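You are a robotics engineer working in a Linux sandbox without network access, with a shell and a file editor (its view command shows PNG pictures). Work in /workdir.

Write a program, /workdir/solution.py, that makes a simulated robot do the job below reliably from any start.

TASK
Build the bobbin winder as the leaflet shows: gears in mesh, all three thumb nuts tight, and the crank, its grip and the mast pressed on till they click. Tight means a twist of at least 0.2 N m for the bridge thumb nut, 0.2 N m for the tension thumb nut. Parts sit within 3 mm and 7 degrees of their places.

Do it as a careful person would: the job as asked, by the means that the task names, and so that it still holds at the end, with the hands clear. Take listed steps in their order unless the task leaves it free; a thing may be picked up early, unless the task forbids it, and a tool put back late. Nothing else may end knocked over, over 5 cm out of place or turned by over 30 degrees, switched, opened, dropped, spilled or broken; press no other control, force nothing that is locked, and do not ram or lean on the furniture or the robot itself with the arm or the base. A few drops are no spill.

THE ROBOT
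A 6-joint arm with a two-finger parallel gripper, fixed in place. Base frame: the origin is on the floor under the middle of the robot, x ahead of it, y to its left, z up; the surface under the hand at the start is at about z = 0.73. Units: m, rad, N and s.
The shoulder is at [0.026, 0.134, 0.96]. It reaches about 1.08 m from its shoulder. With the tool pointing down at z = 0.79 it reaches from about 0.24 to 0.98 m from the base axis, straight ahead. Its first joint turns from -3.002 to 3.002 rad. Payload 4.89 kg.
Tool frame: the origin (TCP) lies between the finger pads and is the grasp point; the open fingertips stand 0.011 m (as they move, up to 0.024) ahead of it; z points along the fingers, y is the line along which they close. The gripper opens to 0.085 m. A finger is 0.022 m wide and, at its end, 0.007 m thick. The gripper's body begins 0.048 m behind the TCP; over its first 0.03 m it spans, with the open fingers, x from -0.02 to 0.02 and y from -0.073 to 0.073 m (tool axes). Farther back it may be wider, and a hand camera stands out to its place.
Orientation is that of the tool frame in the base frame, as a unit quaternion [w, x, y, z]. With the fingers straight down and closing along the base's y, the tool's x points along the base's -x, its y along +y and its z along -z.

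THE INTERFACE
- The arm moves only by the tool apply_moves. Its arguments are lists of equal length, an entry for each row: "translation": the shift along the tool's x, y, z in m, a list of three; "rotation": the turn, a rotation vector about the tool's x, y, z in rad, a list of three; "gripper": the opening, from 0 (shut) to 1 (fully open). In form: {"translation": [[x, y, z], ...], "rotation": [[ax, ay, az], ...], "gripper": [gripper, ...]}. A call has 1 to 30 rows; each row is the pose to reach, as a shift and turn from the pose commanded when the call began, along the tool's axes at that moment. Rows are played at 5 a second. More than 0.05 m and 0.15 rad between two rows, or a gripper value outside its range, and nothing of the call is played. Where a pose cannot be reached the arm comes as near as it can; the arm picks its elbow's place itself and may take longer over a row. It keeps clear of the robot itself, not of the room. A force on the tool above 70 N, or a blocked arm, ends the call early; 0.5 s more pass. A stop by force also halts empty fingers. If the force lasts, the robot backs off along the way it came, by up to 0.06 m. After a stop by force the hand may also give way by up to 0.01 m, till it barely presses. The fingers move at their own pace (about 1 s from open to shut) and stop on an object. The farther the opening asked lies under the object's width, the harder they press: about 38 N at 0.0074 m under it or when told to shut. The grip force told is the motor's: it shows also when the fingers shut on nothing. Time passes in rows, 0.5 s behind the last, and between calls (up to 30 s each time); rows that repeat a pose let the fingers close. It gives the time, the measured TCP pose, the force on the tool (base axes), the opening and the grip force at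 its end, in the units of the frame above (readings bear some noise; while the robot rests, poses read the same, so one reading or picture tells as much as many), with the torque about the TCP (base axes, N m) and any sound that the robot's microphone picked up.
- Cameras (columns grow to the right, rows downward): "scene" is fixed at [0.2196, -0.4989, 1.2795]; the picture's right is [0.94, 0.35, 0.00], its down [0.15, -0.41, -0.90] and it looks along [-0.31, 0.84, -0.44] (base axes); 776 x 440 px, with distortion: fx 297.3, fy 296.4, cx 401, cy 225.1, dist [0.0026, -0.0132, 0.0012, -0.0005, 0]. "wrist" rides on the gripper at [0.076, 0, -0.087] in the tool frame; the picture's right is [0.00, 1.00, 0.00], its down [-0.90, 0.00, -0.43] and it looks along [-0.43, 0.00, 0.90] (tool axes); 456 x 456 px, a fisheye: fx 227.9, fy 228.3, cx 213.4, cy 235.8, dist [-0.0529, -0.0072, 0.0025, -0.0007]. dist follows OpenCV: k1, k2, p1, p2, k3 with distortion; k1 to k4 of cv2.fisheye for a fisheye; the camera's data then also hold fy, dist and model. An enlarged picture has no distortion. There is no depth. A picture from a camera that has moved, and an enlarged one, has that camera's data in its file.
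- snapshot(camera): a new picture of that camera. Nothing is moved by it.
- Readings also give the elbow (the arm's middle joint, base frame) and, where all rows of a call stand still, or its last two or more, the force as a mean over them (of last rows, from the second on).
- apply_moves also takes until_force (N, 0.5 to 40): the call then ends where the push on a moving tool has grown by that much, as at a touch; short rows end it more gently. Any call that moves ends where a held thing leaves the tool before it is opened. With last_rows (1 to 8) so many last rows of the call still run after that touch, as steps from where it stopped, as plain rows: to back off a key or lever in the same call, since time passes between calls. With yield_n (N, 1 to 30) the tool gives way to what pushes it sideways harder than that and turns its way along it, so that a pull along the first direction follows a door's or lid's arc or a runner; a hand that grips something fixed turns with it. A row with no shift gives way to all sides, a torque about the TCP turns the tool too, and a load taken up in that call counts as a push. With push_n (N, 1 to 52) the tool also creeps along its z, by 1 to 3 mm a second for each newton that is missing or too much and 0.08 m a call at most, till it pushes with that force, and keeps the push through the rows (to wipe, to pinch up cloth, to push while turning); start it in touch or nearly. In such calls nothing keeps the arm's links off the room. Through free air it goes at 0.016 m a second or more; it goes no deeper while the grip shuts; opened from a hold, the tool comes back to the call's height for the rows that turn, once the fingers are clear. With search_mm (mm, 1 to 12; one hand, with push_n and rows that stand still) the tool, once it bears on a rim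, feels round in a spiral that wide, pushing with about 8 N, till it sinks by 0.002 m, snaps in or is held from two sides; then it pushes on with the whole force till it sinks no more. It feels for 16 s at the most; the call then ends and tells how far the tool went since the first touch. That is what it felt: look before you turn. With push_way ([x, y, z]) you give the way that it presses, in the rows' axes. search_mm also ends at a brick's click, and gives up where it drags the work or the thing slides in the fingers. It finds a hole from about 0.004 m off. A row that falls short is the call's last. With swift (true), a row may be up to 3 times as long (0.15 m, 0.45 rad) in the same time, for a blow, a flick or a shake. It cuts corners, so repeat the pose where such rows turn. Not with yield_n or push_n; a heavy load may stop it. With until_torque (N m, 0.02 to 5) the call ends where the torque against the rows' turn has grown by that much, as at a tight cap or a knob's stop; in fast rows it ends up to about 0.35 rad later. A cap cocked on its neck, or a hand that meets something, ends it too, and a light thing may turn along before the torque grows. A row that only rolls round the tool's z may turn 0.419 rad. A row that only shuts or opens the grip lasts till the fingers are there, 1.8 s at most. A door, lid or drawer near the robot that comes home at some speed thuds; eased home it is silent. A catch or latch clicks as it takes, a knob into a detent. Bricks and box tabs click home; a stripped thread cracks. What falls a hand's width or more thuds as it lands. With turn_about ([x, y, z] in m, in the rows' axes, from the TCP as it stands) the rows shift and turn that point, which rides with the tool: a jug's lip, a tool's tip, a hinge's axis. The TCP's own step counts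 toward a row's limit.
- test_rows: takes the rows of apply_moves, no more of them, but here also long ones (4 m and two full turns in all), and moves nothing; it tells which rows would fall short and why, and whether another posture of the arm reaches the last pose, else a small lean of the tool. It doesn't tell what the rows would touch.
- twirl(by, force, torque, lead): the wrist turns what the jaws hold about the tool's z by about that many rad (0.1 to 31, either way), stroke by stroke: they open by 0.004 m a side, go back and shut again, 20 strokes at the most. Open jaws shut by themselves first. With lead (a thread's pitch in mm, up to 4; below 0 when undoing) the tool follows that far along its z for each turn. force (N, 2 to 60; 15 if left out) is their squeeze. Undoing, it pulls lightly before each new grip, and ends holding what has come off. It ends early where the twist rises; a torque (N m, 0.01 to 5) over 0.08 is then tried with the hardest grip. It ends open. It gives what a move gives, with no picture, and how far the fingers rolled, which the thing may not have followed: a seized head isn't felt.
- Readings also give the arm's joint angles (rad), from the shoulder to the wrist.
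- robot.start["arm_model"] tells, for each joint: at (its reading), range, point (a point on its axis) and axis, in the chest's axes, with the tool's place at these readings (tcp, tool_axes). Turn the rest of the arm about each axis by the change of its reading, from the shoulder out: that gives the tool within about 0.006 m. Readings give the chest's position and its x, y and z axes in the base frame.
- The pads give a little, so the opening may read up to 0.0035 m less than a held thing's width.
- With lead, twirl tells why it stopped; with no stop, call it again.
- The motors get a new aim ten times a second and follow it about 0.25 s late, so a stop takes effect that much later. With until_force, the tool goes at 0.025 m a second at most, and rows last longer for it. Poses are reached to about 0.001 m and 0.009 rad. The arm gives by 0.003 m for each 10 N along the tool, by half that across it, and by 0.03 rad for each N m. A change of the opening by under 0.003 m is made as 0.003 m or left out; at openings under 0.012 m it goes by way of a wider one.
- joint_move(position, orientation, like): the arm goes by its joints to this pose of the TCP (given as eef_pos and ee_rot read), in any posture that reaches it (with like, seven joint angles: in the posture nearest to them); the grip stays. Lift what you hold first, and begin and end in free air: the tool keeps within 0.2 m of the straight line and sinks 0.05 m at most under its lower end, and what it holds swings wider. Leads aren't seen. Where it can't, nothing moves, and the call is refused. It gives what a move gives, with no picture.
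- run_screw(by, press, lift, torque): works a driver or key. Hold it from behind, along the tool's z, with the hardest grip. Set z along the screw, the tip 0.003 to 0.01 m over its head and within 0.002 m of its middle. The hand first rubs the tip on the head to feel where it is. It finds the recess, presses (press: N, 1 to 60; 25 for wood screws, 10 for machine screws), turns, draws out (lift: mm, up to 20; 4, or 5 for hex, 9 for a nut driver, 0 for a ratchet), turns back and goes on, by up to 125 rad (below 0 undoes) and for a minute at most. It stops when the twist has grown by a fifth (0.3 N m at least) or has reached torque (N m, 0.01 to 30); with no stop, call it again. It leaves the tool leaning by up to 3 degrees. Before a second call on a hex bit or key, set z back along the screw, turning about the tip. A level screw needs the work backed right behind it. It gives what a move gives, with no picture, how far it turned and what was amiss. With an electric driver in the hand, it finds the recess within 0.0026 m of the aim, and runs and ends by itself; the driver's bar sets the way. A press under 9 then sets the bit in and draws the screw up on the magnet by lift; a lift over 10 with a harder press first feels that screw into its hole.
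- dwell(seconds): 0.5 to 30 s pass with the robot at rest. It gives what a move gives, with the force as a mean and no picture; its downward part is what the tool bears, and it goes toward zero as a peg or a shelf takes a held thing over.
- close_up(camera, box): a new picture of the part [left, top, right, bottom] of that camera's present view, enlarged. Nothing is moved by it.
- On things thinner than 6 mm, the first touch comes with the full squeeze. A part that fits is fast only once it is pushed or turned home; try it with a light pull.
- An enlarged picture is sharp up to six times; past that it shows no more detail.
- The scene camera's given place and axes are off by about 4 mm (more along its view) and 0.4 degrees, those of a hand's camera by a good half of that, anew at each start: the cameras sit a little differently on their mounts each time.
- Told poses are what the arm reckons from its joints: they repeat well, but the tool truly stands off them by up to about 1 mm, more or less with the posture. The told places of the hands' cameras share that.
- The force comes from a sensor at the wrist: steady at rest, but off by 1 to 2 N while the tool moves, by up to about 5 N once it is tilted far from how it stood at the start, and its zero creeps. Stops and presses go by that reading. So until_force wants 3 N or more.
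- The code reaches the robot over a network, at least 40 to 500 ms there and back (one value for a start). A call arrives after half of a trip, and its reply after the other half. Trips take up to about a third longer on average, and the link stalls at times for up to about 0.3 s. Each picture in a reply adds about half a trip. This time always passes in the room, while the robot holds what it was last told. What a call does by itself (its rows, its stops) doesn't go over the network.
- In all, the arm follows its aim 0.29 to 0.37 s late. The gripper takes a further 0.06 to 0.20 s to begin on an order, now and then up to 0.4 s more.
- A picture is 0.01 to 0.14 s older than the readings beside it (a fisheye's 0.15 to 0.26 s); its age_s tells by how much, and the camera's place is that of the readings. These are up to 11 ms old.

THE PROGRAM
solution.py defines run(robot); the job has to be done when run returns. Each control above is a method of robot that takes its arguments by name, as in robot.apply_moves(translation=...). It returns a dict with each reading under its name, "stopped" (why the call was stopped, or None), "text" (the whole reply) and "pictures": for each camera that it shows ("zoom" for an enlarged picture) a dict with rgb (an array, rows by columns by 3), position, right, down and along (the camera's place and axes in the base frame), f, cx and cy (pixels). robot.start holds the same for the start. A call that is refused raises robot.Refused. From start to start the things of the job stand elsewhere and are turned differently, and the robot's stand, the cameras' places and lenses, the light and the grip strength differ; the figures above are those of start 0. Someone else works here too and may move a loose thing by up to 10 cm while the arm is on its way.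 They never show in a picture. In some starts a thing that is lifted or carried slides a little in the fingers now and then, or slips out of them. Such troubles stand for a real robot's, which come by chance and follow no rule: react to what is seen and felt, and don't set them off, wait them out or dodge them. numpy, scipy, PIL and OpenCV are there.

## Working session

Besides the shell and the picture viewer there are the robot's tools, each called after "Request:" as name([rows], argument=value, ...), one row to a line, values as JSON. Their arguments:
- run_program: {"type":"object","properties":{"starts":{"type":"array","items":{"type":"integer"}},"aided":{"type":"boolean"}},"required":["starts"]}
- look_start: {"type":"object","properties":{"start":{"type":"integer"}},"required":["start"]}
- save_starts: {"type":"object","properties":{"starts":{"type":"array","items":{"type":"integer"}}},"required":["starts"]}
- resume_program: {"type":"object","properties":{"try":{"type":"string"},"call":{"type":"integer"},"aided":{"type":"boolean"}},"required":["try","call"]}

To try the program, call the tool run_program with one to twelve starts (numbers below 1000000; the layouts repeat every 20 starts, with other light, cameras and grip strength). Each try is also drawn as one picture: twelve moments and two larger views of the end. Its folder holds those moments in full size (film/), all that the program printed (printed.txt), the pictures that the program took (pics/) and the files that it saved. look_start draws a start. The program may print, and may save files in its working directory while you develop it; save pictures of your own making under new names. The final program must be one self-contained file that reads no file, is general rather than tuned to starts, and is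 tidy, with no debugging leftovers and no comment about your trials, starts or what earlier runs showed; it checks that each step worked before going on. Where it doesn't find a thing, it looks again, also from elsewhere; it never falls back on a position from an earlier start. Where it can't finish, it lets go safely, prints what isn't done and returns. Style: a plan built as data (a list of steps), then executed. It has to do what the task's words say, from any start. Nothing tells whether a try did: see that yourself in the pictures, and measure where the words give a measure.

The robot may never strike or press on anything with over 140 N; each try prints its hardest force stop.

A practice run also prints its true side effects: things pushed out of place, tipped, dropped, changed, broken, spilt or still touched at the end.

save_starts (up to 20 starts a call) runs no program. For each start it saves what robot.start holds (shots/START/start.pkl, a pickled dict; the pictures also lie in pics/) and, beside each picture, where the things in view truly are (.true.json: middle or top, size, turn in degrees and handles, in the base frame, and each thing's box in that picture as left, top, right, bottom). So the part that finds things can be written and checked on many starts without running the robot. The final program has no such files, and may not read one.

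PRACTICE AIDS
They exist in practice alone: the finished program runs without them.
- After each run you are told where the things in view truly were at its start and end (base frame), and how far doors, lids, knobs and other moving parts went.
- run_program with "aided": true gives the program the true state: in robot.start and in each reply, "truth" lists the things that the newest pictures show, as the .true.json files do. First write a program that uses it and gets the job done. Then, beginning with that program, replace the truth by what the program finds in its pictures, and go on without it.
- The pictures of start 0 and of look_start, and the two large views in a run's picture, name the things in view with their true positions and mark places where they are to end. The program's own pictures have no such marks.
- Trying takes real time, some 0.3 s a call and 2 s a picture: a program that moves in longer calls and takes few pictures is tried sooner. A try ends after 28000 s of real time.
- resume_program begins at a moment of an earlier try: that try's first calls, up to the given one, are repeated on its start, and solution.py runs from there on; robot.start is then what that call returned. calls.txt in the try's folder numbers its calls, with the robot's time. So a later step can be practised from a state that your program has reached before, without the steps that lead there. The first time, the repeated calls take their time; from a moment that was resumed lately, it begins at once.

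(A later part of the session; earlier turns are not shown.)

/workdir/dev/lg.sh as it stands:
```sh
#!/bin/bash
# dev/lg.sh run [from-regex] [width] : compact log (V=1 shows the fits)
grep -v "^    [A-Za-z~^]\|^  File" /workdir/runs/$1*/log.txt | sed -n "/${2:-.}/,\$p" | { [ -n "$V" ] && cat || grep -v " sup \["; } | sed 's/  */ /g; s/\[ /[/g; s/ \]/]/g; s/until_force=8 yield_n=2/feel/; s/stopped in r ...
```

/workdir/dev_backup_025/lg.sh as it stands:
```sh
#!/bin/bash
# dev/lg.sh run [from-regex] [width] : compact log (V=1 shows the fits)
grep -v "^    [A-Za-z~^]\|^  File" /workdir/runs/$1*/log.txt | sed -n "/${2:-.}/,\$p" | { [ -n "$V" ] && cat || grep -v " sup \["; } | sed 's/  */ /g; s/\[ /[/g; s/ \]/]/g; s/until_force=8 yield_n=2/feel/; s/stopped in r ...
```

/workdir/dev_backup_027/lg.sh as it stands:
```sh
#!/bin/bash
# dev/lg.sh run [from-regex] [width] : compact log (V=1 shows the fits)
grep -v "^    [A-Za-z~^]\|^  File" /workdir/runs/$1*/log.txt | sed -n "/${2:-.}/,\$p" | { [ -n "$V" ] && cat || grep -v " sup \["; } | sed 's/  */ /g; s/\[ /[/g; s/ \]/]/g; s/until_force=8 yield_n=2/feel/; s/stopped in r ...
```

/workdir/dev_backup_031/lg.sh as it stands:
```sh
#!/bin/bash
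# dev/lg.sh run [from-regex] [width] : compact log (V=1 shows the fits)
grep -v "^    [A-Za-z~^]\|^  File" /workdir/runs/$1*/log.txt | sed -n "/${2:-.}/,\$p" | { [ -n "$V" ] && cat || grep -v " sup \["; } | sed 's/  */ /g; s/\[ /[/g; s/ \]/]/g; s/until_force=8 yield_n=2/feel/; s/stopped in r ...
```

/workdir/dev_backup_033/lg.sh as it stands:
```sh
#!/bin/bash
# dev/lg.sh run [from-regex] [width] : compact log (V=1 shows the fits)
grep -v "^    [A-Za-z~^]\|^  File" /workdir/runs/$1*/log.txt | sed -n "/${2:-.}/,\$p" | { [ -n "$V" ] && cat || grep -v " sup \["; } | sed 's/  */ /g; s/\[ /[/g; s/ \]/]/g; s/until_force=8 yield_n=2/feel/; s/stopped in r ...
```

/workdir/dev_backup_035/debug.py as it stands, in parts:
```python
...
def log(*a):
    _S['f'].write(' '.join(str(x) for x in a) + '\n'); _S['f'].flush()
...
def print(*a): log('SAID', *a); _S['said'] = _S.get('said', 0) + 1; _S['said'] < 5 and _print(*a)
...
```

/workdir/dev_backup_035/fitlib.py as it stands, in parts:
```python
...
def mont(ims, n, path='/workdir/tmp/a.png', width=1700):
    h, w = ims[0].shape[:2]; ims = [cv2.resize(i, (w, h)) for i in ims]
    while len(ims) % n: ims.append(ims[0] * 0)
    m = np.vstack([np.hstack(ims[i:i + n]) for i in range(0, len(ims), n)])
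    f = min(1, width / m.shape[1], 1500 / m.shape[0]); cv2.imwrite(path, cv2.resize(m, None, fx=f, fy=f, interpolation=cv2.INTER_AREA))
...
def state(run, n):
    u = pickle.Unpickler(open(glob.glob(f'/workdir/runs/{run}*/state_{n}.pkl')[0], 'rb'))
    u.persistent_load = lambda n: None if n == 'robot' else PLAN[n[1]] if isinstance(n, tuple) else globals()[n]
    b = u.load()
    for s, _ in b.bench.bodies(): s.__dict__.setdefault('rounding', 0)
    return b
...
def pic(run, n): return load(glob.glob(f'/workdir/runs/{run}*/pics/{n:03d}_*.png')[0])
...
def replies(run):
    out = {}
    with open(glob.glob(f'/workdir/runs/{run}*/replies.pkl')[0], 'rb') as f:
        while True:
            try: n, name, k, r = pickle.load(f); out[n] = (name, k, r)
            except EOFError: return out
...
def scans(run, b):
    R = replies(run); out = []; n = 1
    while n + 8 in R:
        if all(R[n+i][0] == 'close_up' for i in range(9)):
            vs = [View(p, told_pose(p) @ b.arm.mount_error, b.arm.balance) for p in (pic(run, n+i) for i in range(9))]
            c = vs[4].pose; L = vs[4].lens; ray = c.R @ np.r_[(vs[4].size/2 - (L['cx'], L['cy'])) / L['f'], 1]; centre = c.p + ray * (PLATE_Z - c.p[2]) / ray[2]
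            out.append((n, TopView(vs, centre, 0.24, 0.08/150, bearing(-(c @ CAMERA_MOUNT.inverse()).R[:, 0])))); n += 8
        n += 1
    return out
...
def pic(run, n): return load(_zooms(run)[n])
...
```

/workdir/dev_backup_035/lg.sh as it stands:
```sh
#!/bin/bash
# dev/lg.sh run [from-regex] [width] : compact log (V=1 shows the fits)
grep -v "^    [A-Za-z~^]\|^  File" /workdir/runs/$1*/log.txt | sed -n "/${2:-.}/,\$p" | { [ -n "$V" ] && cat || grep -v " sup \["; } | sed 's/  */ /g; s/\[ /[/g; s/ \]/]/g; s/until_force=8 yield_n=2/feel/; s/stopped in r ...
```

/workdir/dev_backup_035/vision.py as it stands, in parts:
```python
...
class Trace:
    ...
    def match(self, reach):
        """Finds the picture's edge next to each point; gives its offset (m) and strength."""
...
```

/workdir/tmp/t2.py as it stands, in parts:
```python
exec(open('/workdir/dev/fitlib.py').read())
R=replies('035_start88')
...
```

```bash
cd /workdir && cat > tmp/t3.py <<'E'
exec(open('/workdir/dev/fitlib.py').read())
run='035_start98'
R=replies(run)
for n in range(326,340): print(n,R[n][0], np.array(R[n][2].get('eef_pos',[0])))
b=state(run,304)
ns=[n for n in range(329,337) if R[n][0]=='close_up']
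print(ns)
ims=[pic(run,n)['rgb'][...,::-1] for n in ns]
ims+=[cv2.imread(glob.glob(f'/workdir/runs/{run}*/o{n}_*.png')[0]) for n in (265,266,267)]
mont([cv2.resize(i,(456,456)) for i in ims],4)
E
python3 tmp/t3.py
```

```text
326 apply_moves [0.63 0.14 0.77]
327 apply_moves [0.63 0.14 0.77]
328 close_up [0]
329 apply_moves [0.63 0.14 0.79]
330 apply_moves [0.42 0.55 0.86]
331 close_up [0]
332 apply_moves [0.43 0.51 1.02]
333 close_up [0]
334 close_up [0]
335 apply_moves [0.68 0.53 0.86]
336 close_up [0]
337 apply_moves [0.68 0.53 0.83]
338 apply_moves [0.68 0.53 0.83]
339 apply_moves [0.68 0.53 0.87]
[331, 333, 334, 336]
```

View /workdir/tmp/a.png

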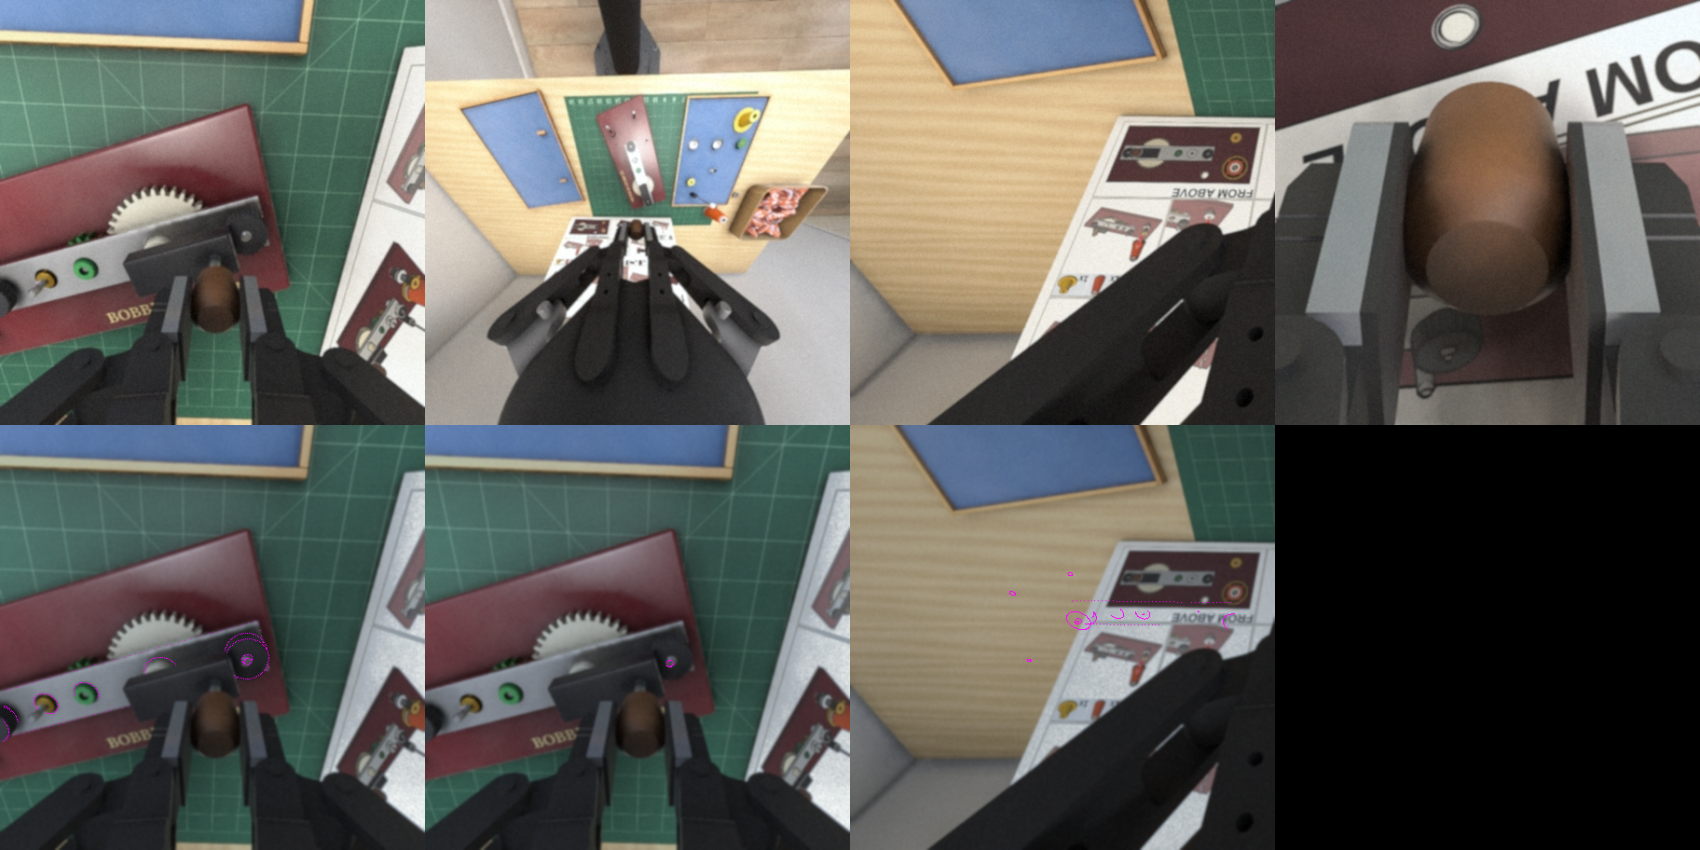

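```bash
cd /workdir && for d in runs/0[23]*; do [ -f $d/log.txt ] || continue; n=$(grep -c "^rough base" $d/log.txt); if [ $n -gt 1 ]; then echo "$d"; grep "^rough base\|^mount" $d/log.txt | sed 's/.*base//; s/tilt.*//; s/  */ /g' | head -7 | tr '\n' ';'; echo; fi; done 2>/dev/null | head -70
python3 - <<'E'
import glob,re,numpy as np,collections
d=collections.defaultdict(list)
for f in glob.glob('/workdir/runs/03[345]_*/log.txt'):
    if 'start98' in f: continue
    tag=None;pair=[]
    for l in open(f):
        if l.startswith('== '): tag=l[3:].split(' #')[0]
        m=re.match(r'  fit_base .*sup \[(.*)\]',l)
        if m:
            pair.append(float(m.group(1)))
            if len(pair)==2: d[tag].append(pair); pair=[]
for k,v in d.items():
    v=np.array(v); print(k,len(v),'landmarks',np.sort(v[:,0])[:5],'med',np.median(v[:,0]),'best',np.sort(v.max(1))[:5])
E
```

```text
runs/024_start35
 [454.59 464.78 746. ] yaw -22.8 ; [452.05 460.75 746. ] yaw -22.9 ; [452.22 460.06 746. ] yaw -23.0 ;
runs/024_start37
 [486.66 431.39 746. ] yaw 118.2 ; [485.88 430.03 746. ] yaw 118.1 ; [486.01 429.82 746. ] yaw 118.0 ;
runs/024_start38
 [374.2 455.73 746. ] yaw 62.9 ; [372.89 455.58 746. ] yaw 63.1 ; [367.64 454.36 746. ] yaw 62.0 ;
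runs/024_start48
 [543.48 368.08 746. ] yaw -117.7 ; [540.56 367.29 746. ] yaw -117.5 ; [540.98 366.98 746. ] yaw -117.6 ;
runs/025_start1
 [452.24 393.33 746. ] yaw 59.5 ; [453.5 396.4 746. ] yaw 59.6 ; [453.42 396.52 746. ] yaw 59.7 ; [453.32 396.4 746. ] yaw 59.7 ;
runs/025_start3
 [370.03 397.79 746. ] yaw 145.2 ; [374. 397.88 746. ] yaw 145.4 ; [374.18 397.3 746. ] yaw 145.3 ; [374.66 398.2 746. ] yaw 144.8 ;
runs/025_start4
 [425.71 494.76 746. ] yaw 31.2 ; [421.97 494.5 746. ] yaw 31.2 ; [422.11 494.67 746. ] yaw 31.3 ; [422.23 494.35 746. ] yaw 31.3 ; [422.2 494.42 746. ] yaw 31.3 ;
runs/025_start5
 [537.87 355.16 746. ] yaw -128.6 ; [538.58 355.2 746. ] yaw -128.6 ; [538.86 355.09 746. ] yaw -128.6 ; [539.91 354.04 746. ] yaw -128.2 ; [537.59 355.8 746. ] yaw -129.4 ;
runs/027_start63
 [376.06 397.22 746. ] yaw 144.8 ; [374.58 398.05 746. ] yaw 145.3 ; [374.96 397.89 746. ] yaw 145.1 ; [374.12 397.17 746. ] yaw 145.5 ; [374.46 397.09 746. ] yaw 145.4 ; [374.4 397.02 746. ] yaw 145.4 ; [374.19 397.07 746. ] yaw 145.4 ;
runs/027_start64
 [420.68 494.37 746. ] yaw 31.1 ; [422.32 495.99 746. ] yaw 31.3 ; [419.31 499.68 746. ] yaw 29.9 ;
runs/031_start69
 [411.16 504.12 746. ] yaw -28.4 ; [411.18 503.66 746. ] yaw -28.5 ; [407. 504.81 746. ] yaw -28.3 ;
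runs/031_start74
 [428.19 551. 746. ] yaw 20.9 ; [427.69 551.38 746. ] yaw 20.9 ; [424.3 558.67 746. ] yaw 18.6 ;
runs/031_start75
 [449.55 463.1 746. ] yaw -22.9 ; [451.43 460.18 746. ] yaw -22.9 ; [451.58 459.99 746. ] yaw -22.9 ;
runs/031_start77
 [491. 433.02 746. ] yaw 117.5 ; [486.97 430.2 746. ] yaw 118.0 ; [486.01 429.37 746. ] yaw 117.9 ;
runs/035_start90
 [359.68 521.12 746. ] yaw -132.9 ; [363.49 524.26 746. ] yaw -132.9 ; [362.81 523.95 746. ] yaw -133.2 ;
runs/035_start91
 [308.54 414.72 746. ] yaw -136.2 ; [308.85 412.85 746. ] yaw -136.1 ; [308.56 412.13 746. ] yaw -135.9 ;
runs/035_start94
 [427.11 546.31 746. ] yaw 21.2 ; [426.97 549.89 746. ] yaw 20.8 ; [426.88 549.1 746. ] yaw 20.8 ;
runs/035_start96
 [430.74 434.81 746. ] yaw 79.3 ; [428.47 432.11 746. ] yaw 78.6 ; [428.42 431.91 746. ] yaw 78.5 ;
runs/035_start98
 [373.98 453.92 746. ] yaw 63.3 ; [372.84 455.13 746. ] yaw 63.0 ; [751.89 450.17 746. ] yaw 133.3 ; [373.46 449.92 746. ] yaw -135.3 ; [370.12 454.76 746. ] yaw -117.5 ; [374.24 452.74 746. ] yaw -116.8 ; [374.18 452.7 746. ] yaw -116.9 ;
spindle gear 21 landmarks [0.56 0.56 0.57 0.58 0.58] med 0.66 best [0.57 0.57 0.57 0.58 0.59]
large gear 21 landmarks [0.39 0.61 0.61 0.66 0.66] med 0.74 best [0.39 0.61 0.62 0.67 0.67]
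middle gear 21 landmarks [0.27 0.43 0.43 0.48 0.49] med 0.64 best [0.27 0.43 0.43 0.48 0.49]
left spacer 21 landmarks [0.25 0.26 0.28 0.34 0.52] med 0.75 best [0.27 0.28 0.28 0.34 0.52]
right spacer 20 landmarks [0. 0. 0. 0. 0.] med 0.0 best [0. 0. 0. 0. 0.]
bridge 20 landmarks [0.   0.   0.   0.88 0.89] med 0.935 best [0.   0.   0.   0.88 0.89]
left thumb nut 19 landmarks [0.53 0.53 0.57 0.59 0.6 ] med 0.65 best [0.6  0.61 0.63 0.68 0.69]
right thumb nut 23 landmarks [0.14 0.16 0.24 0.31 0.35] med 0.55 best [0.14 0.16 0.24 0.31 0.35]
crank 38 landmarks [0.46 0.47 0.49 0.49 0.49] med 0.58 best [0.49 0.49 0.49 0.5  0.51]
crank grip 40 landmarks [0.28 0.31 0.32 0.34 0.36] med 0.58 best [0.28 0.36 0.36 0.39 0.4 ]
felt 19 landmarks [0.34 0.35 0.44 0.44 0.5 ] med 0.62 best [0.34 0.44 0.46 0.48 0.57]
lower disc 19 landmarks [0.45 0.46 0.47 0.49 0.49] med 0.55 best [0.45 0.46 0.49 0.55 0.56]
upper disc 19 landmarks [0.49 0.49 0.5  0.51 0.52] med 0.6 best [0.49 0.51 0.56 0.58 0.64]
spring 19 landmarks [0.46 0.48 0.49 0.49 0.5 ] med 0.54 best [0.46 0.48 0.51 0.56 0.56]
tension thumb nut 19 landmarks [0.41 0.46 0.46 0.46 0.47] med 0.52 best [0.47 0.51 0.6  0.67 0.69]
cone holder 19 landmarks [0.35 0.36 0.4  0.43 0.44] med 0.48 best [0.35 0.44 0.45 0.46 0.47]
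thread cone 39 landmarks [0.35 0.36 0.37 0.45 0.45] med 0.57 best [0.4  0.49 0.49 0.5  0.55]
bobbin 39 landmarks [0.38 0.44 0.45 0.47 0.5 ] med 0.57 best [0.51 0.52 0.54 0.54 0.55]
thread mast 19 landmarks [0.31 0.35 0.36 0.4  0.41] med 0.46 best [0.43 0.46 0.47 0.48 0.5 ]
```

```bash
cd /workdir && sed -n 180,503p dev/vision.py
```

```text
        """The pixels that differ from the median colour of a window (m) round them."""
        shrink = window / 31 / self.step
        small = cv2.resize(self.image, None, fx=1 / shrink, fy=1 / shrink, interpolation=cv2.INTER_AREA)
        usual = cv2.resize(cv2.medianBlur(small.astype(np.uint8), 31), tuple(self.size)).astype(np.float32)
        change = np.log(self.image + 20) - np.log(usual + 20)
        return self.covered & ((np.abs(change.mean(2)) > 0.17) | (change.std(2) > 0.065))

    def place(self, pixels, z):
        """The points at height z that these pixels show."""
        depth = self.pose.p[2] - z
        flat = (np.asarray(pixels) - (self.lens['cx'], self.lens['cy'])) * depth / self.lens['f']
        return self.pose.at(np.concatenate([flat, np.full(flat.shape[:-1] + (1,), depth)], -1))


@dataclass(frozen=True)
class Colour:
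    """Ranges of hue (degrees), saturation and brightness (0 to 1)."""
    hue: tuple = (0, 360)
    saturation: tuple = (0, 1)
    brightness: tuple = (0, 1)

    def mask(self, rgb):
        hsv = cv2.cvtColor(np.atleast_2d(rgb).reshape(-1, 1, 3).astype(np.float32) / 255, cv2.COLOR_RGB2HSV)
        hue, saturation, brightness = hsv.reshape(-1, 3).T
        inside = (((hue - self.hue[0]) % 360 <= self.hue[1] - self.hue[0])
                  & (saturation >= self.saturation[0]) & (saturation <= self.saturation[1])
                  & (brightness >= self.brightness[0]) & (brightness <= self.brightness[1] + 1e-3))
        return inside.reshape(rgb.shape[:-1])

    def masks(self, rgb):
        return [self.mask(rgb)]


class Either:
    """Any of several colours; the first is the usual one."""

    def __init__(self, *colours):
        self.colours = colours

    def mask(self, rgb):
        return np.any([colour.mask(rgb) for colour in self.colours], 0)

    def masks(self, rgb):
        return [self.colours[0].mask(rgb), self.mask(rgb)]


# ----------------------------------------------------------------------------- shapes

def circle(radius, z, centre=(0, 0), count=None):
    """Points and tangents of a level circle; sizes in mm, result in m."""
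    count = count or int(np.clip(radius * 6, 24, 90))
    a = np.arange(count) * 2 * np.pi / count
    points = np.c_[centre[0] + radius * np.cos(a), centre[1] + radius * np.sin(a), np.full(count, z)]
    return points * MM, np.c_[-np.sin(a), np.cos(a), 0 * a]


def segment(a, b, step=1.5):
    a, b = np.array(a, float), np.array(b, float)
    count = max(1, int(np.linalg.norm(b - a) / step))
    s = (np.arange(count) + 0.5) / count
    return (a + np.outer(s, b - a)) * MM, np.tile(unit(b - a), (count, 1))


def rectangle(x0, x1, half_width, z, step=1.5):
    corners = [(x0, -half_width, z), (x1, -half_width, z), (x1, half_width, z), (x0, half_width, z)]
    return [segment(corners[i], corners[(i + 1) % 4], step) for i in range(4)]


def teeth(count, height):
    """The edges of a module 2 gear with a tooth along x."""
    flank = [(count - 2.6, 1.4), (count - 0.3, 1.25), (count + 1.8, 0.55)]
    tooth = [(r, -w) for r, w in flank] + flank[::-1]
    corners = [turn(EZ * 2 * np.pi * i / count) @ (r, w, 0) for i in range(count) for r, w in tooth]
    return ([segment(corners[i - 1] + z * EZ, corners[i] + z * EZ, 2.0) for i in range(len(corners)) for z in (0, height)]
            + [segment(tip, tip + height * EZ, 3.0) for tip in corners[2::6] + corners[3::6]])


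def turned(*profile, centre=(0, 0)):
    """The cones between the (radius, z) corners of a turned profile."""
    return [(*centre, *a, *b) for a, b in zip(profile, profile[1:]) if b[1] > a[1]]


class Shape:
    """The edges that a thing shows, and the solids that hide some of them (sizes in mm).

    edges: (points, tangents) pairs; cones: (x, y, r0, z0, r1, z1) whose outlines show and which
    hide what lies behind them; drums: the same without an outline; blocks: (low, high) corners,
    whose outlines show if a rounding of their edges is given.
    """

    def __init__(self, edges=(), cones=(), drums=(), blocks=(), rounding=0.0):
        self.rounding = rounding * MM
        self.points, self.tangents = (np.vstack([np.zeros((0, 3))] + [e[i] for e in edges]) for i in (0, 1))
        self.cones = np.array(cones, float).reshape(-1, 6) * MM
        self.solids = np.vstack([self.cones, np.array(drums, float).reshape(-1, 6) * MM])
        self.blocks = np.array(blocks, float).reshape(-1, 2, 3) * MM

    def outline(self, eye):
        """The edge points, with tangents, that an eye at this place (shape's frame) sees."""
        lines = [(self.points, self.tangents), *self.cone_outlines(eye), *self.block_outlines(eye)]
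        points, tangents = (np.vstack([line[i] for line in lines]) for i in (0, 1))
        seen = ~self.hides(points, eye, 0.25 * MM + 0.3 * self.rounding)
        return points[seen], tangents[seen]

    def cone_outlines(self, eye):
        for x, y, r0, z0, r1, z1 in self.cones:
            off = eye[:2] - (x, y)
            ratio = (r0 + (r1 - r0) * (eye[2] - z0) / (z1 - z0)) / max(np.hypot(*off), 1e-9)
            for side in (-1, 1) if abs(ratio) < 0.9 else ():
                way = heading(bearing(off) + side * np.arccos(ratio))
                yield segment((way * r0 + (x, y, z0)) / MM, (way * r1 + (x, y, z1)) / MM)
        for lower, upper in zip(self.cones, self.cones[1:]):
            if (lower[4:] == upper[2:4]).all():
                points, tangents = circle(*upper[2:4] / MM, upper[:2] / MM)
                rays = eye - points
                below, above = ((rays * np.cross(tangents, EZ)).sum(1) - rays[:, 2] * (r1 - r0) / (z1 - z0)
                                for _, _, r0, z0, r1, z1 in (lower, upper))
                yield points[below * above < 0], tangents[below * above < 0]

    def block_outlines(self, eye):
        for low, high in self.blocks if self.rounding else ():
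            half = (high - low) / 2 - self.rounding
            for along, u, v in ((EX, EY, EZ), (EY, EZ, EX), (EZ, EX, EY)):
                for a, b in ((u, v), (v, -u), (-u, -v), (-v, u)):
                    middle = (low + high) / 2 + half * (a + b)
                    ray = eye - middle
                    if (ray @ a) * (ray @ b) < 0:
                        middle = middle + self.rounding * unit(abs(ray @ b) * a + abs(ray @ a) * b)
                        yield segment((middle - half * along) / MM, (middle + half * along) / MM)

    def hides(self, points, eye, inset=0.25 * MM):
        """Whether the solids lie between these points and the eye."""
        rays = eye - points
        rays = np.where(np.abs(rays) < 1e-9, 1e-9, rays)
        behind = np.zeros(len(points), bool)
        for x, y, r0, z0, r1, z1 in self.solids:
            ends = np.sort((np.array([z0 + inset, z1 - inset]) - points[:, 2:]) / rays[:, 2:], 1).clip(0, 1)
            off = points[:, :2] - (x, y)
            near = -(off * rays[:, :2]).sum(1) / (rays[:, :2] ** 2).sum(1)
            for t in (ends[:, 0], ends[:, 1], np.clip(near, ends[:, 0], ends[:, 1])):
                radius = r0 + (r1 - r0) * (points[:, 2] + t * rays[:, 2] - z0) / (z1 - z0)
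                inside = np.hypot(*(off + t[:, None] * rays[:, :2]).T) < radius - inset
                behind |= inside & (ends[:, 1] > ends[:, 0])
        for low, high in self.blocks:
            a, b = (low + inset - points) / rays, (high - inset - points) / rays
            behind |= np.minimum(a, b).max(1).clip(0, 1) < np.maximum(a, b).min(1).clip(0, 1)
        return behind

    def distance(self, points):
        """How far these points are from the solids; below 0 inside."""
        gaps = [np.abs(points - (low + high) / 2) - (high - low) / 2 for low, high in self.blocks]
        for x, y, r0, z0, r1, z1 in self.solids:
            outside = np.hypot(points[:, 0] - x, points[:, 1] - y) - np.interp(points[:, 2], (z0, z1), (r0, r1))
            gaps.append(np.c_[outside, np.abs(points[:, 2] - (z0 + z1) / 2) - (z1 - z0) / 2])
        return np.min([np.linalg.norm(g.clip(0), axis=1) + g.max(1).clip(None, 0) for g in gaps], 0)

    @cached_property
    def bounds(self):
        return self.hull.min(0), self.hull.max(0)

    @cached_property
    def hull(self):
        """Points along the rims and edges of the solids."""
        lines = [circle(r, z, (x, y), int(np.clip(r * 1.5, 8, 40)))
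                 for x, y, r0, z0, r1, z1 in self.solids / MM for r, z in ((r0, z0), (r1, z1))]
        for (x0, y0, z0), (x1, y1, z1) in self.blocks / MM:
            corners = [(x0, y0), (x1, y0), (x1, y1), (x0, y1)]
            lines += [segment((*corners[i - 1], z), (*corners[i], z), 4) for i in range(4) for z in (z0, z1)]
        return np.vstack([line[0] for line in lines])

    @cached_property
    def surface(self):
        """The hull, with points all over the sides of the turned solids."""
        return np.vstack([self.hull] + [circle(r0 + s * (r1 - r0), z0 + s * (z1 - z0), (x, y), 48)[0]
                                        for x, y, r0, z0, r1, z1 in self.solids / MM
                                        for s in np.linspace(0, 1, 2 + int(z1 - z0))])


# ----------------------------------------------------------------------------- fitting shapes to pictures

def hidden(points, eye, screens):
    """Whether any of the screens (shape, pose) lies between these points and the eye."""
    behind = np.zeros(len(points), bool)
    for shape, pose in screens:
        behind |= shape.hides(pose.local(points), pose.local(eye))
    return behind


class Trace:
    """A shape's visible edge points in one view, thinned where they crowd, with their normals in the picture."""

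    def __init__(self, view, shape, pose, screens=()):
        local, tangents = shape.outline(pose.local(view.pose.p))
        world = pose.at(local)
        pixels = view.pixels(world)
        along = view.pixels(world + 0.1 * MM * tangents @ pose.R.T) - pixels
        depth = view.pose.local(world)[:, 2]
        keep = (view.margin(pixels) > 3) & (np.linalg.norm(along, axis=1) > 0.03 * MM * view.lens['f'] / depth)
        keep = np.flatnonzero(keep & ~hidden(world, view.pose.p, screens))
        self.scale = view.lens['f'] / (np.median(depth[keep]) if len(keep) else 1.0)
        cells = np.round(pixels[keep] / (0.7 * MM * self.scale)) @ (1, 1e5)
        keep = keep[np.sort(np.unique(cells, return_index=True)[1])]
        self.view, self.local, self.pixels = view, local[keep], pixels[keep]
        self.along = unit(along[keep])
        self.normal = self.along[:, ::-1] * (1, -1)

    def match(self, reach):
        """Finds the picture's edge next to each point; gives its offset (m) and strength."""
        half = int(max(3, np.ceil(reach * self.scale))) + 2
        steps = np.arange(-half, half + 1.0)
        strip = self.pixels[:, None] + steps[None, :, None] * self.normal[:, None]
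        before, here, after = (self.view.sample(strip + s * self.along[:, None]) for s in (-1.5, 0, 1.5))
        colours = (before + here + after) / 3
        askew = np.linalg.norm(after - before, axis=2)[:, 2:-2] / (3 * np.sqrt(3))
        slope = np.linalg.norm(colours[:, 2:] - colours[:, :-2], axis=2) / (2 * np.sqrt(3))
        left, mid, right = slope[:, :-2], slope[:, 1:-1], slope[:, 2:]
        strength = ((mid >= left) & (mid > right)) * mid ** 2 / (mid ** 2 + (2 * askew) ** 2 + EDGE_CONTRAST ** 2)
        merit = strength * mid ** 0.3 * np.exp(-(steps[2:-2] / (half - 1)) ** 2)
        rows, best = np.arange(len(merit)), merit.argmax(1)
        left, mid, right = left[rows, best], mid[rows, best], right[rows, best]
        offset = steps[2:-2][best] + np.clip(0.5 * (right - left) / np.maximum(2 * mid - left - right, 1e-6), -1, 1)
        self.found = self.pixels + offset[:, None] * self.normal
        self.strength = strength[rows, best]
        return offset / self.scale, self.strength

    def linearise(self, pose):
        """Residuals (m), the points, and each residual's gradient by its point's place."""
        world = pose.at(self.local)
        pixels = self.view.pixels(world)
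        residual = ((self.found - pixels) * self.normal).sum(1) / self.scale
        moved = self.view.pixels(world[:, None] + 1e-5 * np.eye(3)) - pixels[:, None]
        return residual, world, (moved * self.normal[:, None]).sum(2) / (1e-5 * self.scale)


def robust_weight(residual, width):
    return np.clip(1 - (residual / width) ** 2, 0, None) ** 2


def support(shape, pose, views, screens=(), within=0.3 * MM):
    """The share of the shape's visible edges that the pictures bear out, with weight on its worst side."""
    shares = []
    for view in views:
        trace = Trace(view, shape, pose, screens)
        if len(trace.local) > 8:
            width = max(within, 0.9 / trace.scale)
            offset, strength = trace.match(2 * width)
            borne = strength * robust_weight(offset, 2 * width)
            outward = trace.normal * np.sign(((trace.pixels - trace.pixels.mean(0)) * trace.normal).sum(1))[:, None]
            sides = [outward @ heading(a)[:2] > 0.6 for a in np.arange(8) * np.pi / 4]
            worst = min([borne[side].mean() for side in sides if side.sum() > 3], default=0)
            shares.append((0.65 * borne.mean() + 0.35 * worst) * min(1, len(borne) / 25))
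    return float(np.mean(shares)) if shares else 0.0


def slide_search(shape, pose, view, ways, span, screens=()):
    """Shifts a shape along the ways, within span, to where its edges best meet the picture's.

    Gives how well they meet there, and the pose.
    """
    trace = Trace(view, shape, pose, screens)
    if len(trace.local) < 10:
        return 0.0, pose
    step = max(0.35 * MM, 1 / trace.scale, span / 40)
    ticks = np.arange(-span, span + step / 2, step)
    shifts = np.stack(np.meshgrid(*[ticks] * len(ways)), -1).reshape(-1, len(ways)) @ np.array(ways)
    every = max(1, len(trace.local) // 110)
    world, n = pose.at(trace.local[::every]), trace.normal[::every]
    pixels = view.pixels(world[None] + shifts[:, None]).astype(np.float32)
    seen = cv2.remap(view.grain(step * trace.scale), pixels, None, cv2.INTER_LINEAR)
    score = (seen[..., 0] * (n[:, 0] ** 2 - n[:, 1] ** 2) + seen[..., 1] * 2 * n[:, 0] * n[:, 1]).mean(1)
    return score.max(), pose.shifted(shifts[score.argmax()])


def refine(shape, pose, views, slack, screens=(), reaches=(1.5, 1.0, 0.6, 0.4), axes=np.eye(3)):
    """Fits a shape's pose to the pictures' edges.

    slack: how far the pose may be off, as three shifts (m) along the axes and three turns (rad) about them.
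    """
    start, frame = pose, np.kron(np.eye(2), axes)
    stiffness = frame @ np.diag((0.3 * MM / np.maximum(slack, 1e-7)) ** 2) @ frame.T
    for reach in reaches:
        traces = [t for t in (Trace(v, shape, pose, screens) for v in views) if len(t.local)]
        for trace in traces:
            trace.match(reach * MM)
        for _ in range(4):
            normal = stiffness.copy()
            pull = -stiffness @ np.r_[pose.p - start.p, turn_vector(pose.R @ start.R.T)]
            for trace in traces:
                residual, world, gradient = trace.linearise(pose)
                rows = np.c_[gradient, np.cross(world - pose.p, gradient)]
                weight = trace.strength * robust_weight(residual, max(reach * MM, 2 / trace.scale))
                normal += rows.T @ (rows * weight[:, None])
                pull += rows.T @ (weight * residual)
            step = np.linalg.solve(normal, pull)
            pose = Pose(pose.p + step[:3], turn(step[3:]) @ pose.R)
    return pose


def calibrate(shape, poses, views, level):
    """Finds how the camera sits askew, from a level shape as it was fitted in each of several views.

    Gives the turn and shift that the views' places lack, and the shape's true pose.
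    """
    traces = [Trace(view, shape, pose) for view, pose in zip(views, poses)]
    for trace in traces:
        trace.match(0.5 * MM)
    pose, error, told = upright((*poses[0].p[:2], level), poses[0].yaw), Pose(), [view.pose for view in views]
    for width in (20, 20, 5, 2, 1, 0.7, 0.7):
        normal = np.diag([0.05] * 3 + [0.02] * 3 + [0.0] * 3)
        pull = -normal @ np.r_[error.p, turn_vector(error.R), 0, 0, 0]
        for trace in traces:
            camera = trace.view.pose
            residual, world, gradient = trace.linearise(pose)
            rows = np.c_[-gradient @ camera.R, -np.cross(world - camera.p, gradient) @ camera.R,
                         gradient[:, :2], np.cross(world - pose.p, gradient)[:, 2]]
            weight = trace.strength * robust_weight(residual, width * MM)
            normal += rows.T @ (rows * weight[:, None])
            pull += rows.T @ (weight * residual)
        step = np.linalg.solve(normal, pull)
        error = error @ Pose(step[:3], turn(step[3:6]))
        pose = upright(pose.p + (*step[6:8], 0), pose.yaw + step[8])
        for view, camera in zip(views, told):
            view.pose = camera @ error
    return error, pose
```

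```bash
cd /workdir && for r in 031_start74 031_start69 027_start64 024_start38; do echo "## $r"; n=$(V=1 dev/lg.sh $r | grep -n "^rough base" | sed -n 2p | cut -d: -f1); V=1 dev/lg.sh $r | sed -n "$((n-12)),$((n+9))p" | cut -c1-150; done
```

```text
## 031_start74
 sight_mounted o108 d [0.02 -0.1 -0.02] rot [0.2 0.03 -0.] sup [0.38] z 771.2
 height 5.15 yaw -15.0
 #214 twirl  t 493.8 z 799.9 gap 38.8 gf 0.0 F [-0.6 1. -0.6] Tz -0.01 fingers rolled: 17.977|strokes: 7
 #216 twirl  t 560.3 z 797.6 gap 38.8 gf 0.1 F [-0.4 0.6 0.2] Tz 0.0 fingers rolled: 15.708|strokes: 6
 #218 twirl  t 614.8 z 798.2 gap 85.2 gf 0.0 F [-0.6 1.3 0.8] Tz 0.0 STOP: TWIST fingers rolled: 4.416|strokes: 4
 #219 t 616.9 z 798.3 gap 36.4 gf 0.0 F [-0.7 1. 0.8] Tz 0.0 
 sight_mounted o109 d [0. -0.01 -2.7] rot [0.03 0.01 -0.] sup [0.09] z 762.0
 sight_mounted o110 d [-0. 0. 1.04] rot [0. -0.02 0.] sup [0.09] z 777.1
 fit_base o111 d [0.53 0.47 -0.] rot [-0. 0. -0.03] sup [0.08] z 746.0
 fit_base o112 d [1.01 0.31 -0.] rot [-0. -0. -0.] sup [0.03] z 746.0
 fit_base o113 d [-0.22 -0.43 -0.] rot [-0. 0. -0.07] sup [0.72] z 746.0
 fit_base o114 d [0.47 -0.19 -0.] rot [-0. -0. 0.08] sup [0.72] z 746.0
rough base [424.3 558.67 746.] yaw 18.6 tilt 0.0
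 sight_mounted o115 d [-0.01 0.11 -0.12] rot [-0.25 -0.15 2.51] sup [0.44] z 767.3
 sight_mounted o116 d [-0.01 0.1 -1.14] rot [-0.23 -0.17 2.45] sup [0.44] z 767.3
 height 1.33 yaw -12.5
== right thumb nut #228 t=638.0 real 919
 locate o117 d [-0.39 -0.31 -0.] rot [0. -0. 2.56] sup [0.72] z 737.0
 grasp [160.22 604.51 737.] yaw 2.4 tilt 0.0 sc 0.56 cost 0.74 gap 36 pitch 0 roll 1.17 [0. 0. 29.47]
 measure o118 d [-0.31 -0.58 -0.11] rot [-2.18 0.64 -3.27] sup [0.62, 0.54] z 737.5
 measure o120 d [-0.11 0.01 0.] rot [-0. -0. 2.94] sup [0.69, 0.41] z 737.0
 measure o122 d [0.08 0.6 0.] rot [-0. -0. 3.44] sup [0.61, 0.44] z 737.0
## 031_start69
 grasp [704.77 121.83 730.] yaw 136.2 tilt 0.0 sc 0.45 cost 0.16 gap 32 pitch 0 roll 1.33 [0. 0. 34.7]
 measure o198 d [-0.08 0.08 -0.07] rot [0.22 0.11 -0.01] sup [0.78, 0.61] z 729.5
 measure o200 d [-0.07 -0.05 -0.01] rot [-0. 0. 0.01] sup [0.78, 0.55] z 730.0
 measure o202 d [0.02 -0.12 -0.01] rot [-0. 0. -0.] sup [0.78, 0.55] z 730.0
 measured True [704.7 121.79 729.99] yaw 136.2 tilt 0.0 sc 0.71
 #266 t 878.7 z 764.6 gap 21.1 gf 49.9 F [0.1 0.6 0.] Tz 0.0 
 fit o204 d [-0.07 -0.12 0.] rot [-0. -0.04 2.19] sup [0.56] z 730.0
 held [0.42 -0.02 34.48] tilt 0.2 yaw 121.3 sc 0.56
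 fit_base o205 d [-0.14 0.42 0.] rot [0. 0. 0.02] sup [0.31] z 746.0
 fit_base o206 d [-0.04 -0.5 -0.] rot [0. 0. -0.] sup [0.21] z 746.0
 fit_base o207 d [-0.12 -0.07 -0.] rot [0. -0. 0.08] sup [0.77] z 746.0
 fit_base o208 d [0.56 0.27 0.] rot [-0. -0. -0.05] sup [0.93] z 746.0
rough base [407. 504.81 746.] yaw -28.3 tilt 0.0
 fit o209 d [-0.55 -0.03 0.] rot [-0. -0.06 -0.51] sup [0.63] z 821.5
 held [0.09 -0.02 34.47] tilt 0.3 yaw 121.0 sc 0.63
 #276 feel t 901.9 z 834.9 gap 20.3 gf 46.7 F [2. -0.7 5.] Tz 0.0 
 left -0.07 side [0.77 -0.53]
 #277 t 904.0 z 835.1 gap 32.4 gf 0.0 F [0.2 0.4 -0.4] Tz 0.0 
 sight_mounted o210 d [0.01 0. -0.48] rot [0.01 0.18 -0.01] sup [0.47] z 800.1
 sight_mounted o211 d [0.01 0. -2.81] rot [0.02 0.18 -0.01] sup [0.47] z 800.1
 height -0.43 yaw -165.0
 #281 t 910.2 z 860.1 gap 0.0 gf 41.1 F [0. 0.5 -0.4] Tz 0.01 
## 027_start64
 measure o148 d [-0.02 -0.22 -0.49] rot [-1. -0. 6.41] sup [0.68, 0.49] z 737.1
 measure o150 d [-0.06 -0. 0.] rot [-0. -0. 6.35] sup [0.69, 0.49] z 737.0
 measure o152 d [-0.05 0.23 0.] rot [-0. -0. 6.41] sup [0.68, 0.49] z 737.0
 measure o154 d [0.13 0. -0.] rot [0. 0.01 3.95] sup [0.49, 0.13] z 751.0
 measured True [177.93 642.81 737.] yaw -12.9 tilt 0.0 sc 0.63
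 #239 t 561.2 z 766.6 gap 25.7 gf 40.7 F [0.6 -0.3 0.7] Tz 0.02 
 fit o156 d [0.11 -0.32 0.] rot [-0. 0.02 -2.77] sup [0.55] z 737.0
 held [-0.48 -0.21 29.42] tilt 0.3 yaw 24.7 sc 0.55
 fit_base o157 d [-0.9 0.56 -0.] rot [-0. 0. -0.2] sup [0.13] z 746.0
 fit_base o158 d [0. 0. 0.] rot [0. 0. 0.] sup [0.0] z 746.0
 fit_base o159 d [0.09 -0.21 0.] rot [-0. 0. -0.04] sup [0.71] z 746.0
 fit_base o160 d [0.5 -0.43 -0.] rot [0. -0. -0.02] sup [0.69] z 746.0
rough base [419.31 499.68 746.] yaw 29.9 tilt 0.0
 fit o161 d [0.05 0.14 0.] rot [0. 0.03 -0.93] sup [0.57] z 790.6
 held [-0.61 -0.25 29.53] tilt 0.2 yaw 23.8 sc 0.57
 #249 feel t 581.8 z 811.0 gap 25.7 gf 40.6 F [0. -0.6 1.7] Tz 0.02 STOP: touch 
 #250 push_n=9 search_mm=4 t 599.9 z 800.2 gap 25.1 gf 40.9 F [-3.2 -8.2 9.3] Tz 0.05 the tool went since the first touch: [-0.0003, 0.0006, -0.0012]
 #251 t 601.0 z 800.2 gap 25.1 gf 40.4 F [-1.8 -7.1 3.2] Tz 0.04 
 left 4.67 side [-0.91 0.72]
 #252 t 602.7 z 800.2 gap 36.3 gf 0.1 F [0.2 -0.7 0.4] Tz 0.02 
 sight_mounted o162 d [-0.01 -0.01 0.27] rot [-0. 0.01 0.] sup [0.15] z 764.2
 sight_mounted o163 d [-0.01 0.06 -0.07] rot [-0.15 -0.14 3.38] sup [0.48] z 773.9
## 024_start38
 left 5.44 side [-1.26 -0.52]
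 #151 t 288.3 z 801.4 gap 35.7 gf 0.2 F [-0.7 -0.7 -0.1] Tz 0.0 
 sight_mounted o089 d [-0.03 0.05 2.54] rot [-0.11 -0.02 -0.06] sup [0.4] z 771.0
 sight_mounted o090 d [-0.02 0.03 -0.48] rot [-0.07 -0.02 0.02] sup [0.41] z 771.1
 height 5.04 yaw -60.1
 #155 twirl  t 358.8 z 801.6 gap 38.8 gf 0.0 F [-0.1 -0.3 0.3] Tz 0.0 fingers rolled: 18.326|strokes: 7
 #157 twirl  t 424.0 z 797.5 gap 38.8 gf 0.1 F [0.2 -0.4 -0.9] Tz -0.01 fingers rolled: 15.708|strokes: 6
 #159 twirl  t 477.0 z 799.1 gap 85.1 gf 0.1 F [-0.4 -0.1 -0.1] Tz -0.01 STOP: TWIST fingers rolled: 3.543|strokes: 4
 #160 t 479.1 z 799.1 gap 36.1 gf 0.1 F [-0.6 -0.2 -0.4] Tz 0.0 
 sight_mounted o091 d [0.01 -0.01 -0.13] rot [0.02 0.02 -0.] sup [0.06] z 766.6
 sight_mounted o092 d [-0.01 0. 0.45] rot [-0. -0.01 0.] sup [0.04] z 772.7
 sight_base o093 d [-0.16 0.46 0.] rot [0. 0. -0.01] sup [0.09] z 746.0
rough base [367.64 454.36 746.] yaw 62.0 tilt 0.0
SAID left thumb nut: the base has been moved
== left thumb nut #168 t=494.7 real 565
 sight_mounted o094 d [-0.11 0.03 -3.88] rot [-0.04 -0.23 0.] sup [0.71] z 760.1
 sight_mounted o095 d [-0.02 -0.01 0.47] rot [-0.05 0.01 0.] sup [0.2] z 773.4
 sight_base o096 d [-0.14 -0.02 0.] rot [-0. -0. 0.] sup [0.87] z 746.0
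 sight_mounted o097 d [-0.03 0.06 -0.26] rot [-0.11 -0.24 0.06] sup [0.51] z 766.5
 sight_mounted o098 d [-0.02 0.06 -1.84] rot [-0.09 -0.22 -0.04] sup [0.51] z 766.6
 height 0.49 yaw -60.0
 #174 twirl  t 516.0 z 797.8 gap 39.1 gf 0.1 F [-1. 0. 0.8] Tz -0.02 STOP: TWIST fingers rolled: 0.017|strokes: 2
```

```bash
cd /workdir && python3 - <<'E'
import glob,re,numpy as np,collections
d=collections.defaultdict(list)
for f in glob.glob('/workdir/runs/03[1345]_*/log.txt'):
    tag=None
    for l in open(f):
        if l.startswith('== '): tag=l[3:].split(' #')[0]
        m=re.match(r'  left (\S+) side',l)
        if m: d[tag].append((float(m.group(1)),f.split('/')[3][:11]))
for k,v in d.items():
    v.sort(); print(k,len(v),v[:3],'med',v[len(v)//2][0],v[-2:])
E
for i in 89 90 91 92 93 94 95 96 97 99; do f=$(echo runs/035_start$i*/log.txt); echo $i snaps $(grep -c 'heard: snap' $f) twists $(grep -c 'twist at the wrist rose' $f) leant $(grep -c leant $f) none $(grep -c 'height NONE' $f) gaps $(grep 'twist at the wrist rose' $f | sed 's/.*gap \([0-9.]*\).*/\1/') $(grep SAID $f | cut -c6-60 | tr '\n' ';'); done
```

```text
spindle gear 32 [(-0.69, '035_start94'), (-0.09, '031_start72'), (-0.02, '035_start97')] med 0.48 [(1.35, '033_start87'), (1.7, '033_start85')]
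large gear 32 [(-0.1, '033_start82'), (0.08, '035_start91'), (0.13, '033_start86')] med 0.43 [(1.04, '035_start94'), (1.46, '033_start87')]
middle gear 32 [(-0.58, '035_start88'), (-0.46, '031_start74'), (0.08, '033_start80')] med 0.5 [(0.86, '031_start73'), (0.98, '035_start92')]
left spacer 32 [(-0.64, '035_start95'), (-0.24, '035_start88'), (-0.23, '031_start71')] med 0.04 [(0.28, '031_start75'), (0.49, '033_start86')]
right spacer 31 [(-0.38, '031_start76'), (-0.37, '035_start98'), (-0.33, '031_start71')] med 0.02 [(0.8, '035_start89'), (0.97, '035_start92')]
bridge 31 [(-0.83, '035_start91'), (-0.81, '033_start84'), (-0.61, '034_start80')] med -0.23 [(0.49, '035_start99'), (0.82, '035_start92')]
left thumb nut 30 [(4.75, '035_start97'), (5.5, '033_start82'), (5.58, '035_start95')] med 5.94 [(6.32, '031_start76'), (6.39, '035_start92')]
right thumb nut 30 [(4.61, '035_start92'), (5.05, '033_start82'), (5.35, '033_start81')] med 5.99 [(6.64, '031_start72'), (7.4, '033_start78')]
crank 30 [(0.7, '035_start95'), (1.36, '035_start93'), (1.4, '033_start83')] med 1.68 [(2.16, '031_start74'), (2.25, '035_start92')]
crank grip 31 [(-3.51, '035_start98'), (-3.11, '035_start98'), (-0.83, '035_start95')] med -0.11 [(0.45, '035_start90'), (0.57, '031_start70')]
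felt 29 [(-0.6, '031_start69'), (-0.35, '033_start82'), (-0.33, '031_start73')] med -0.05 [(0.44, '033_start79'), (0.5, '035_start92')]
lower disc 29 [(-0.73, '035_start95'), (-0.62, '035_start93'), (-0.45, '031_start76')] med -0.01 [(0.72, '035_start92'), (0.92, '033_start84')]
upper disc 29 [(-0.42, '031_start68'), (0.05, '033_start84'), (0.05, '035_start90')] med 0.5 [(1.1, '033_start82'), (1.46, '031_start69')]
spring 29 [(-0.05, '035_start95'), (-0.02, '031_start74'), (0.11, '033_start86')] med 0.43 [(1.04, '035_start94'), (1.21, '033_start82')]
tension thumb nut 29 [(5.26, '035_start93'), (5.81, '035_start91'), (5.82, '031_start71')] med 6.36 [(6.69, '031_start75'), (7.3, '033_start87')]
cone holder 29 [(-0.91, '035_start95'), (-0.39, '031_start73'), (-0.27, '031_start69')] med 0.01 [(0.84, '033_start84'), (0.92, '033_start85')]
thread cone 29 [(-0.68, '033_start82'), (-0.57, '031_start72'), (-0.45, '031_start73')] med 0.09 [(1.33, '035_start91'), (1.38, '033_start79')]
bobbin 29 [(-3.69, '031_start68'), (-3.3, '035_start96'), (-3.06, '031_start74')] med -0.26 [(0.36, '035_start92'), (1.18, '033_start82')]
thread mast 29 [(-0.33, '035_start99'), (0.07, '031_start76'), (0.12, '033_start87')] med 1.13 [(1.75, '035_start92'), (3.49, '031_start75')]
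89 snaps 3 twists 3 leant 0 none 0 gaps 38.4 39.1 38.4 The bobbin winder is built.;
90 snaps 3 twists 3 leant 0 none 0 gaps 38.4 39.2 39.2 The bobbin winder is built.;
91 snaps 3 twists 3 leant 0 none 0 gaps 38.5 39.2 38.5 The bobbin winder is built.;
92 snaps 3 twists 3 leant 0 none 0 gaps 39.2 38.3 38.3 left spacer: the part slipped out of the fingers;crank grip: the part slipped out of the fingers;tension thumb nut: the part slipped out of the fingers;cone holder: the part slipped out of the fingers;The bobbin winder is built.;
93 snaps 3 twists 3 leant 0 none 0 gaps 39.3 38.0 38.0 The bobbin winder is built.;
94 snaps 3 twists 3 leant 0 none 0 gaps 38.0 38.4 38.4 tension thumb nut: the part slipped out of the fingers;The bobbin winder is built.;
95 snaps 3 twists 3 leant 0 none 0 gaps 38.1 38.1 38.1 The bobbin winder is built.;
96 snaps 3 twists 3 leant 0 none 0 gaps 38.5 38.2 39.2 The bobbin winder is built.;
97 snaps 3 twists 3 leant 0 none 0 gaps 38.0 38.0 38.0 The bobbin winder is built.;
99 snaps 3 twists 3 leant 0 none 0 gaps 38.0 39.1 38.4 The bobbin winder is built.;
```

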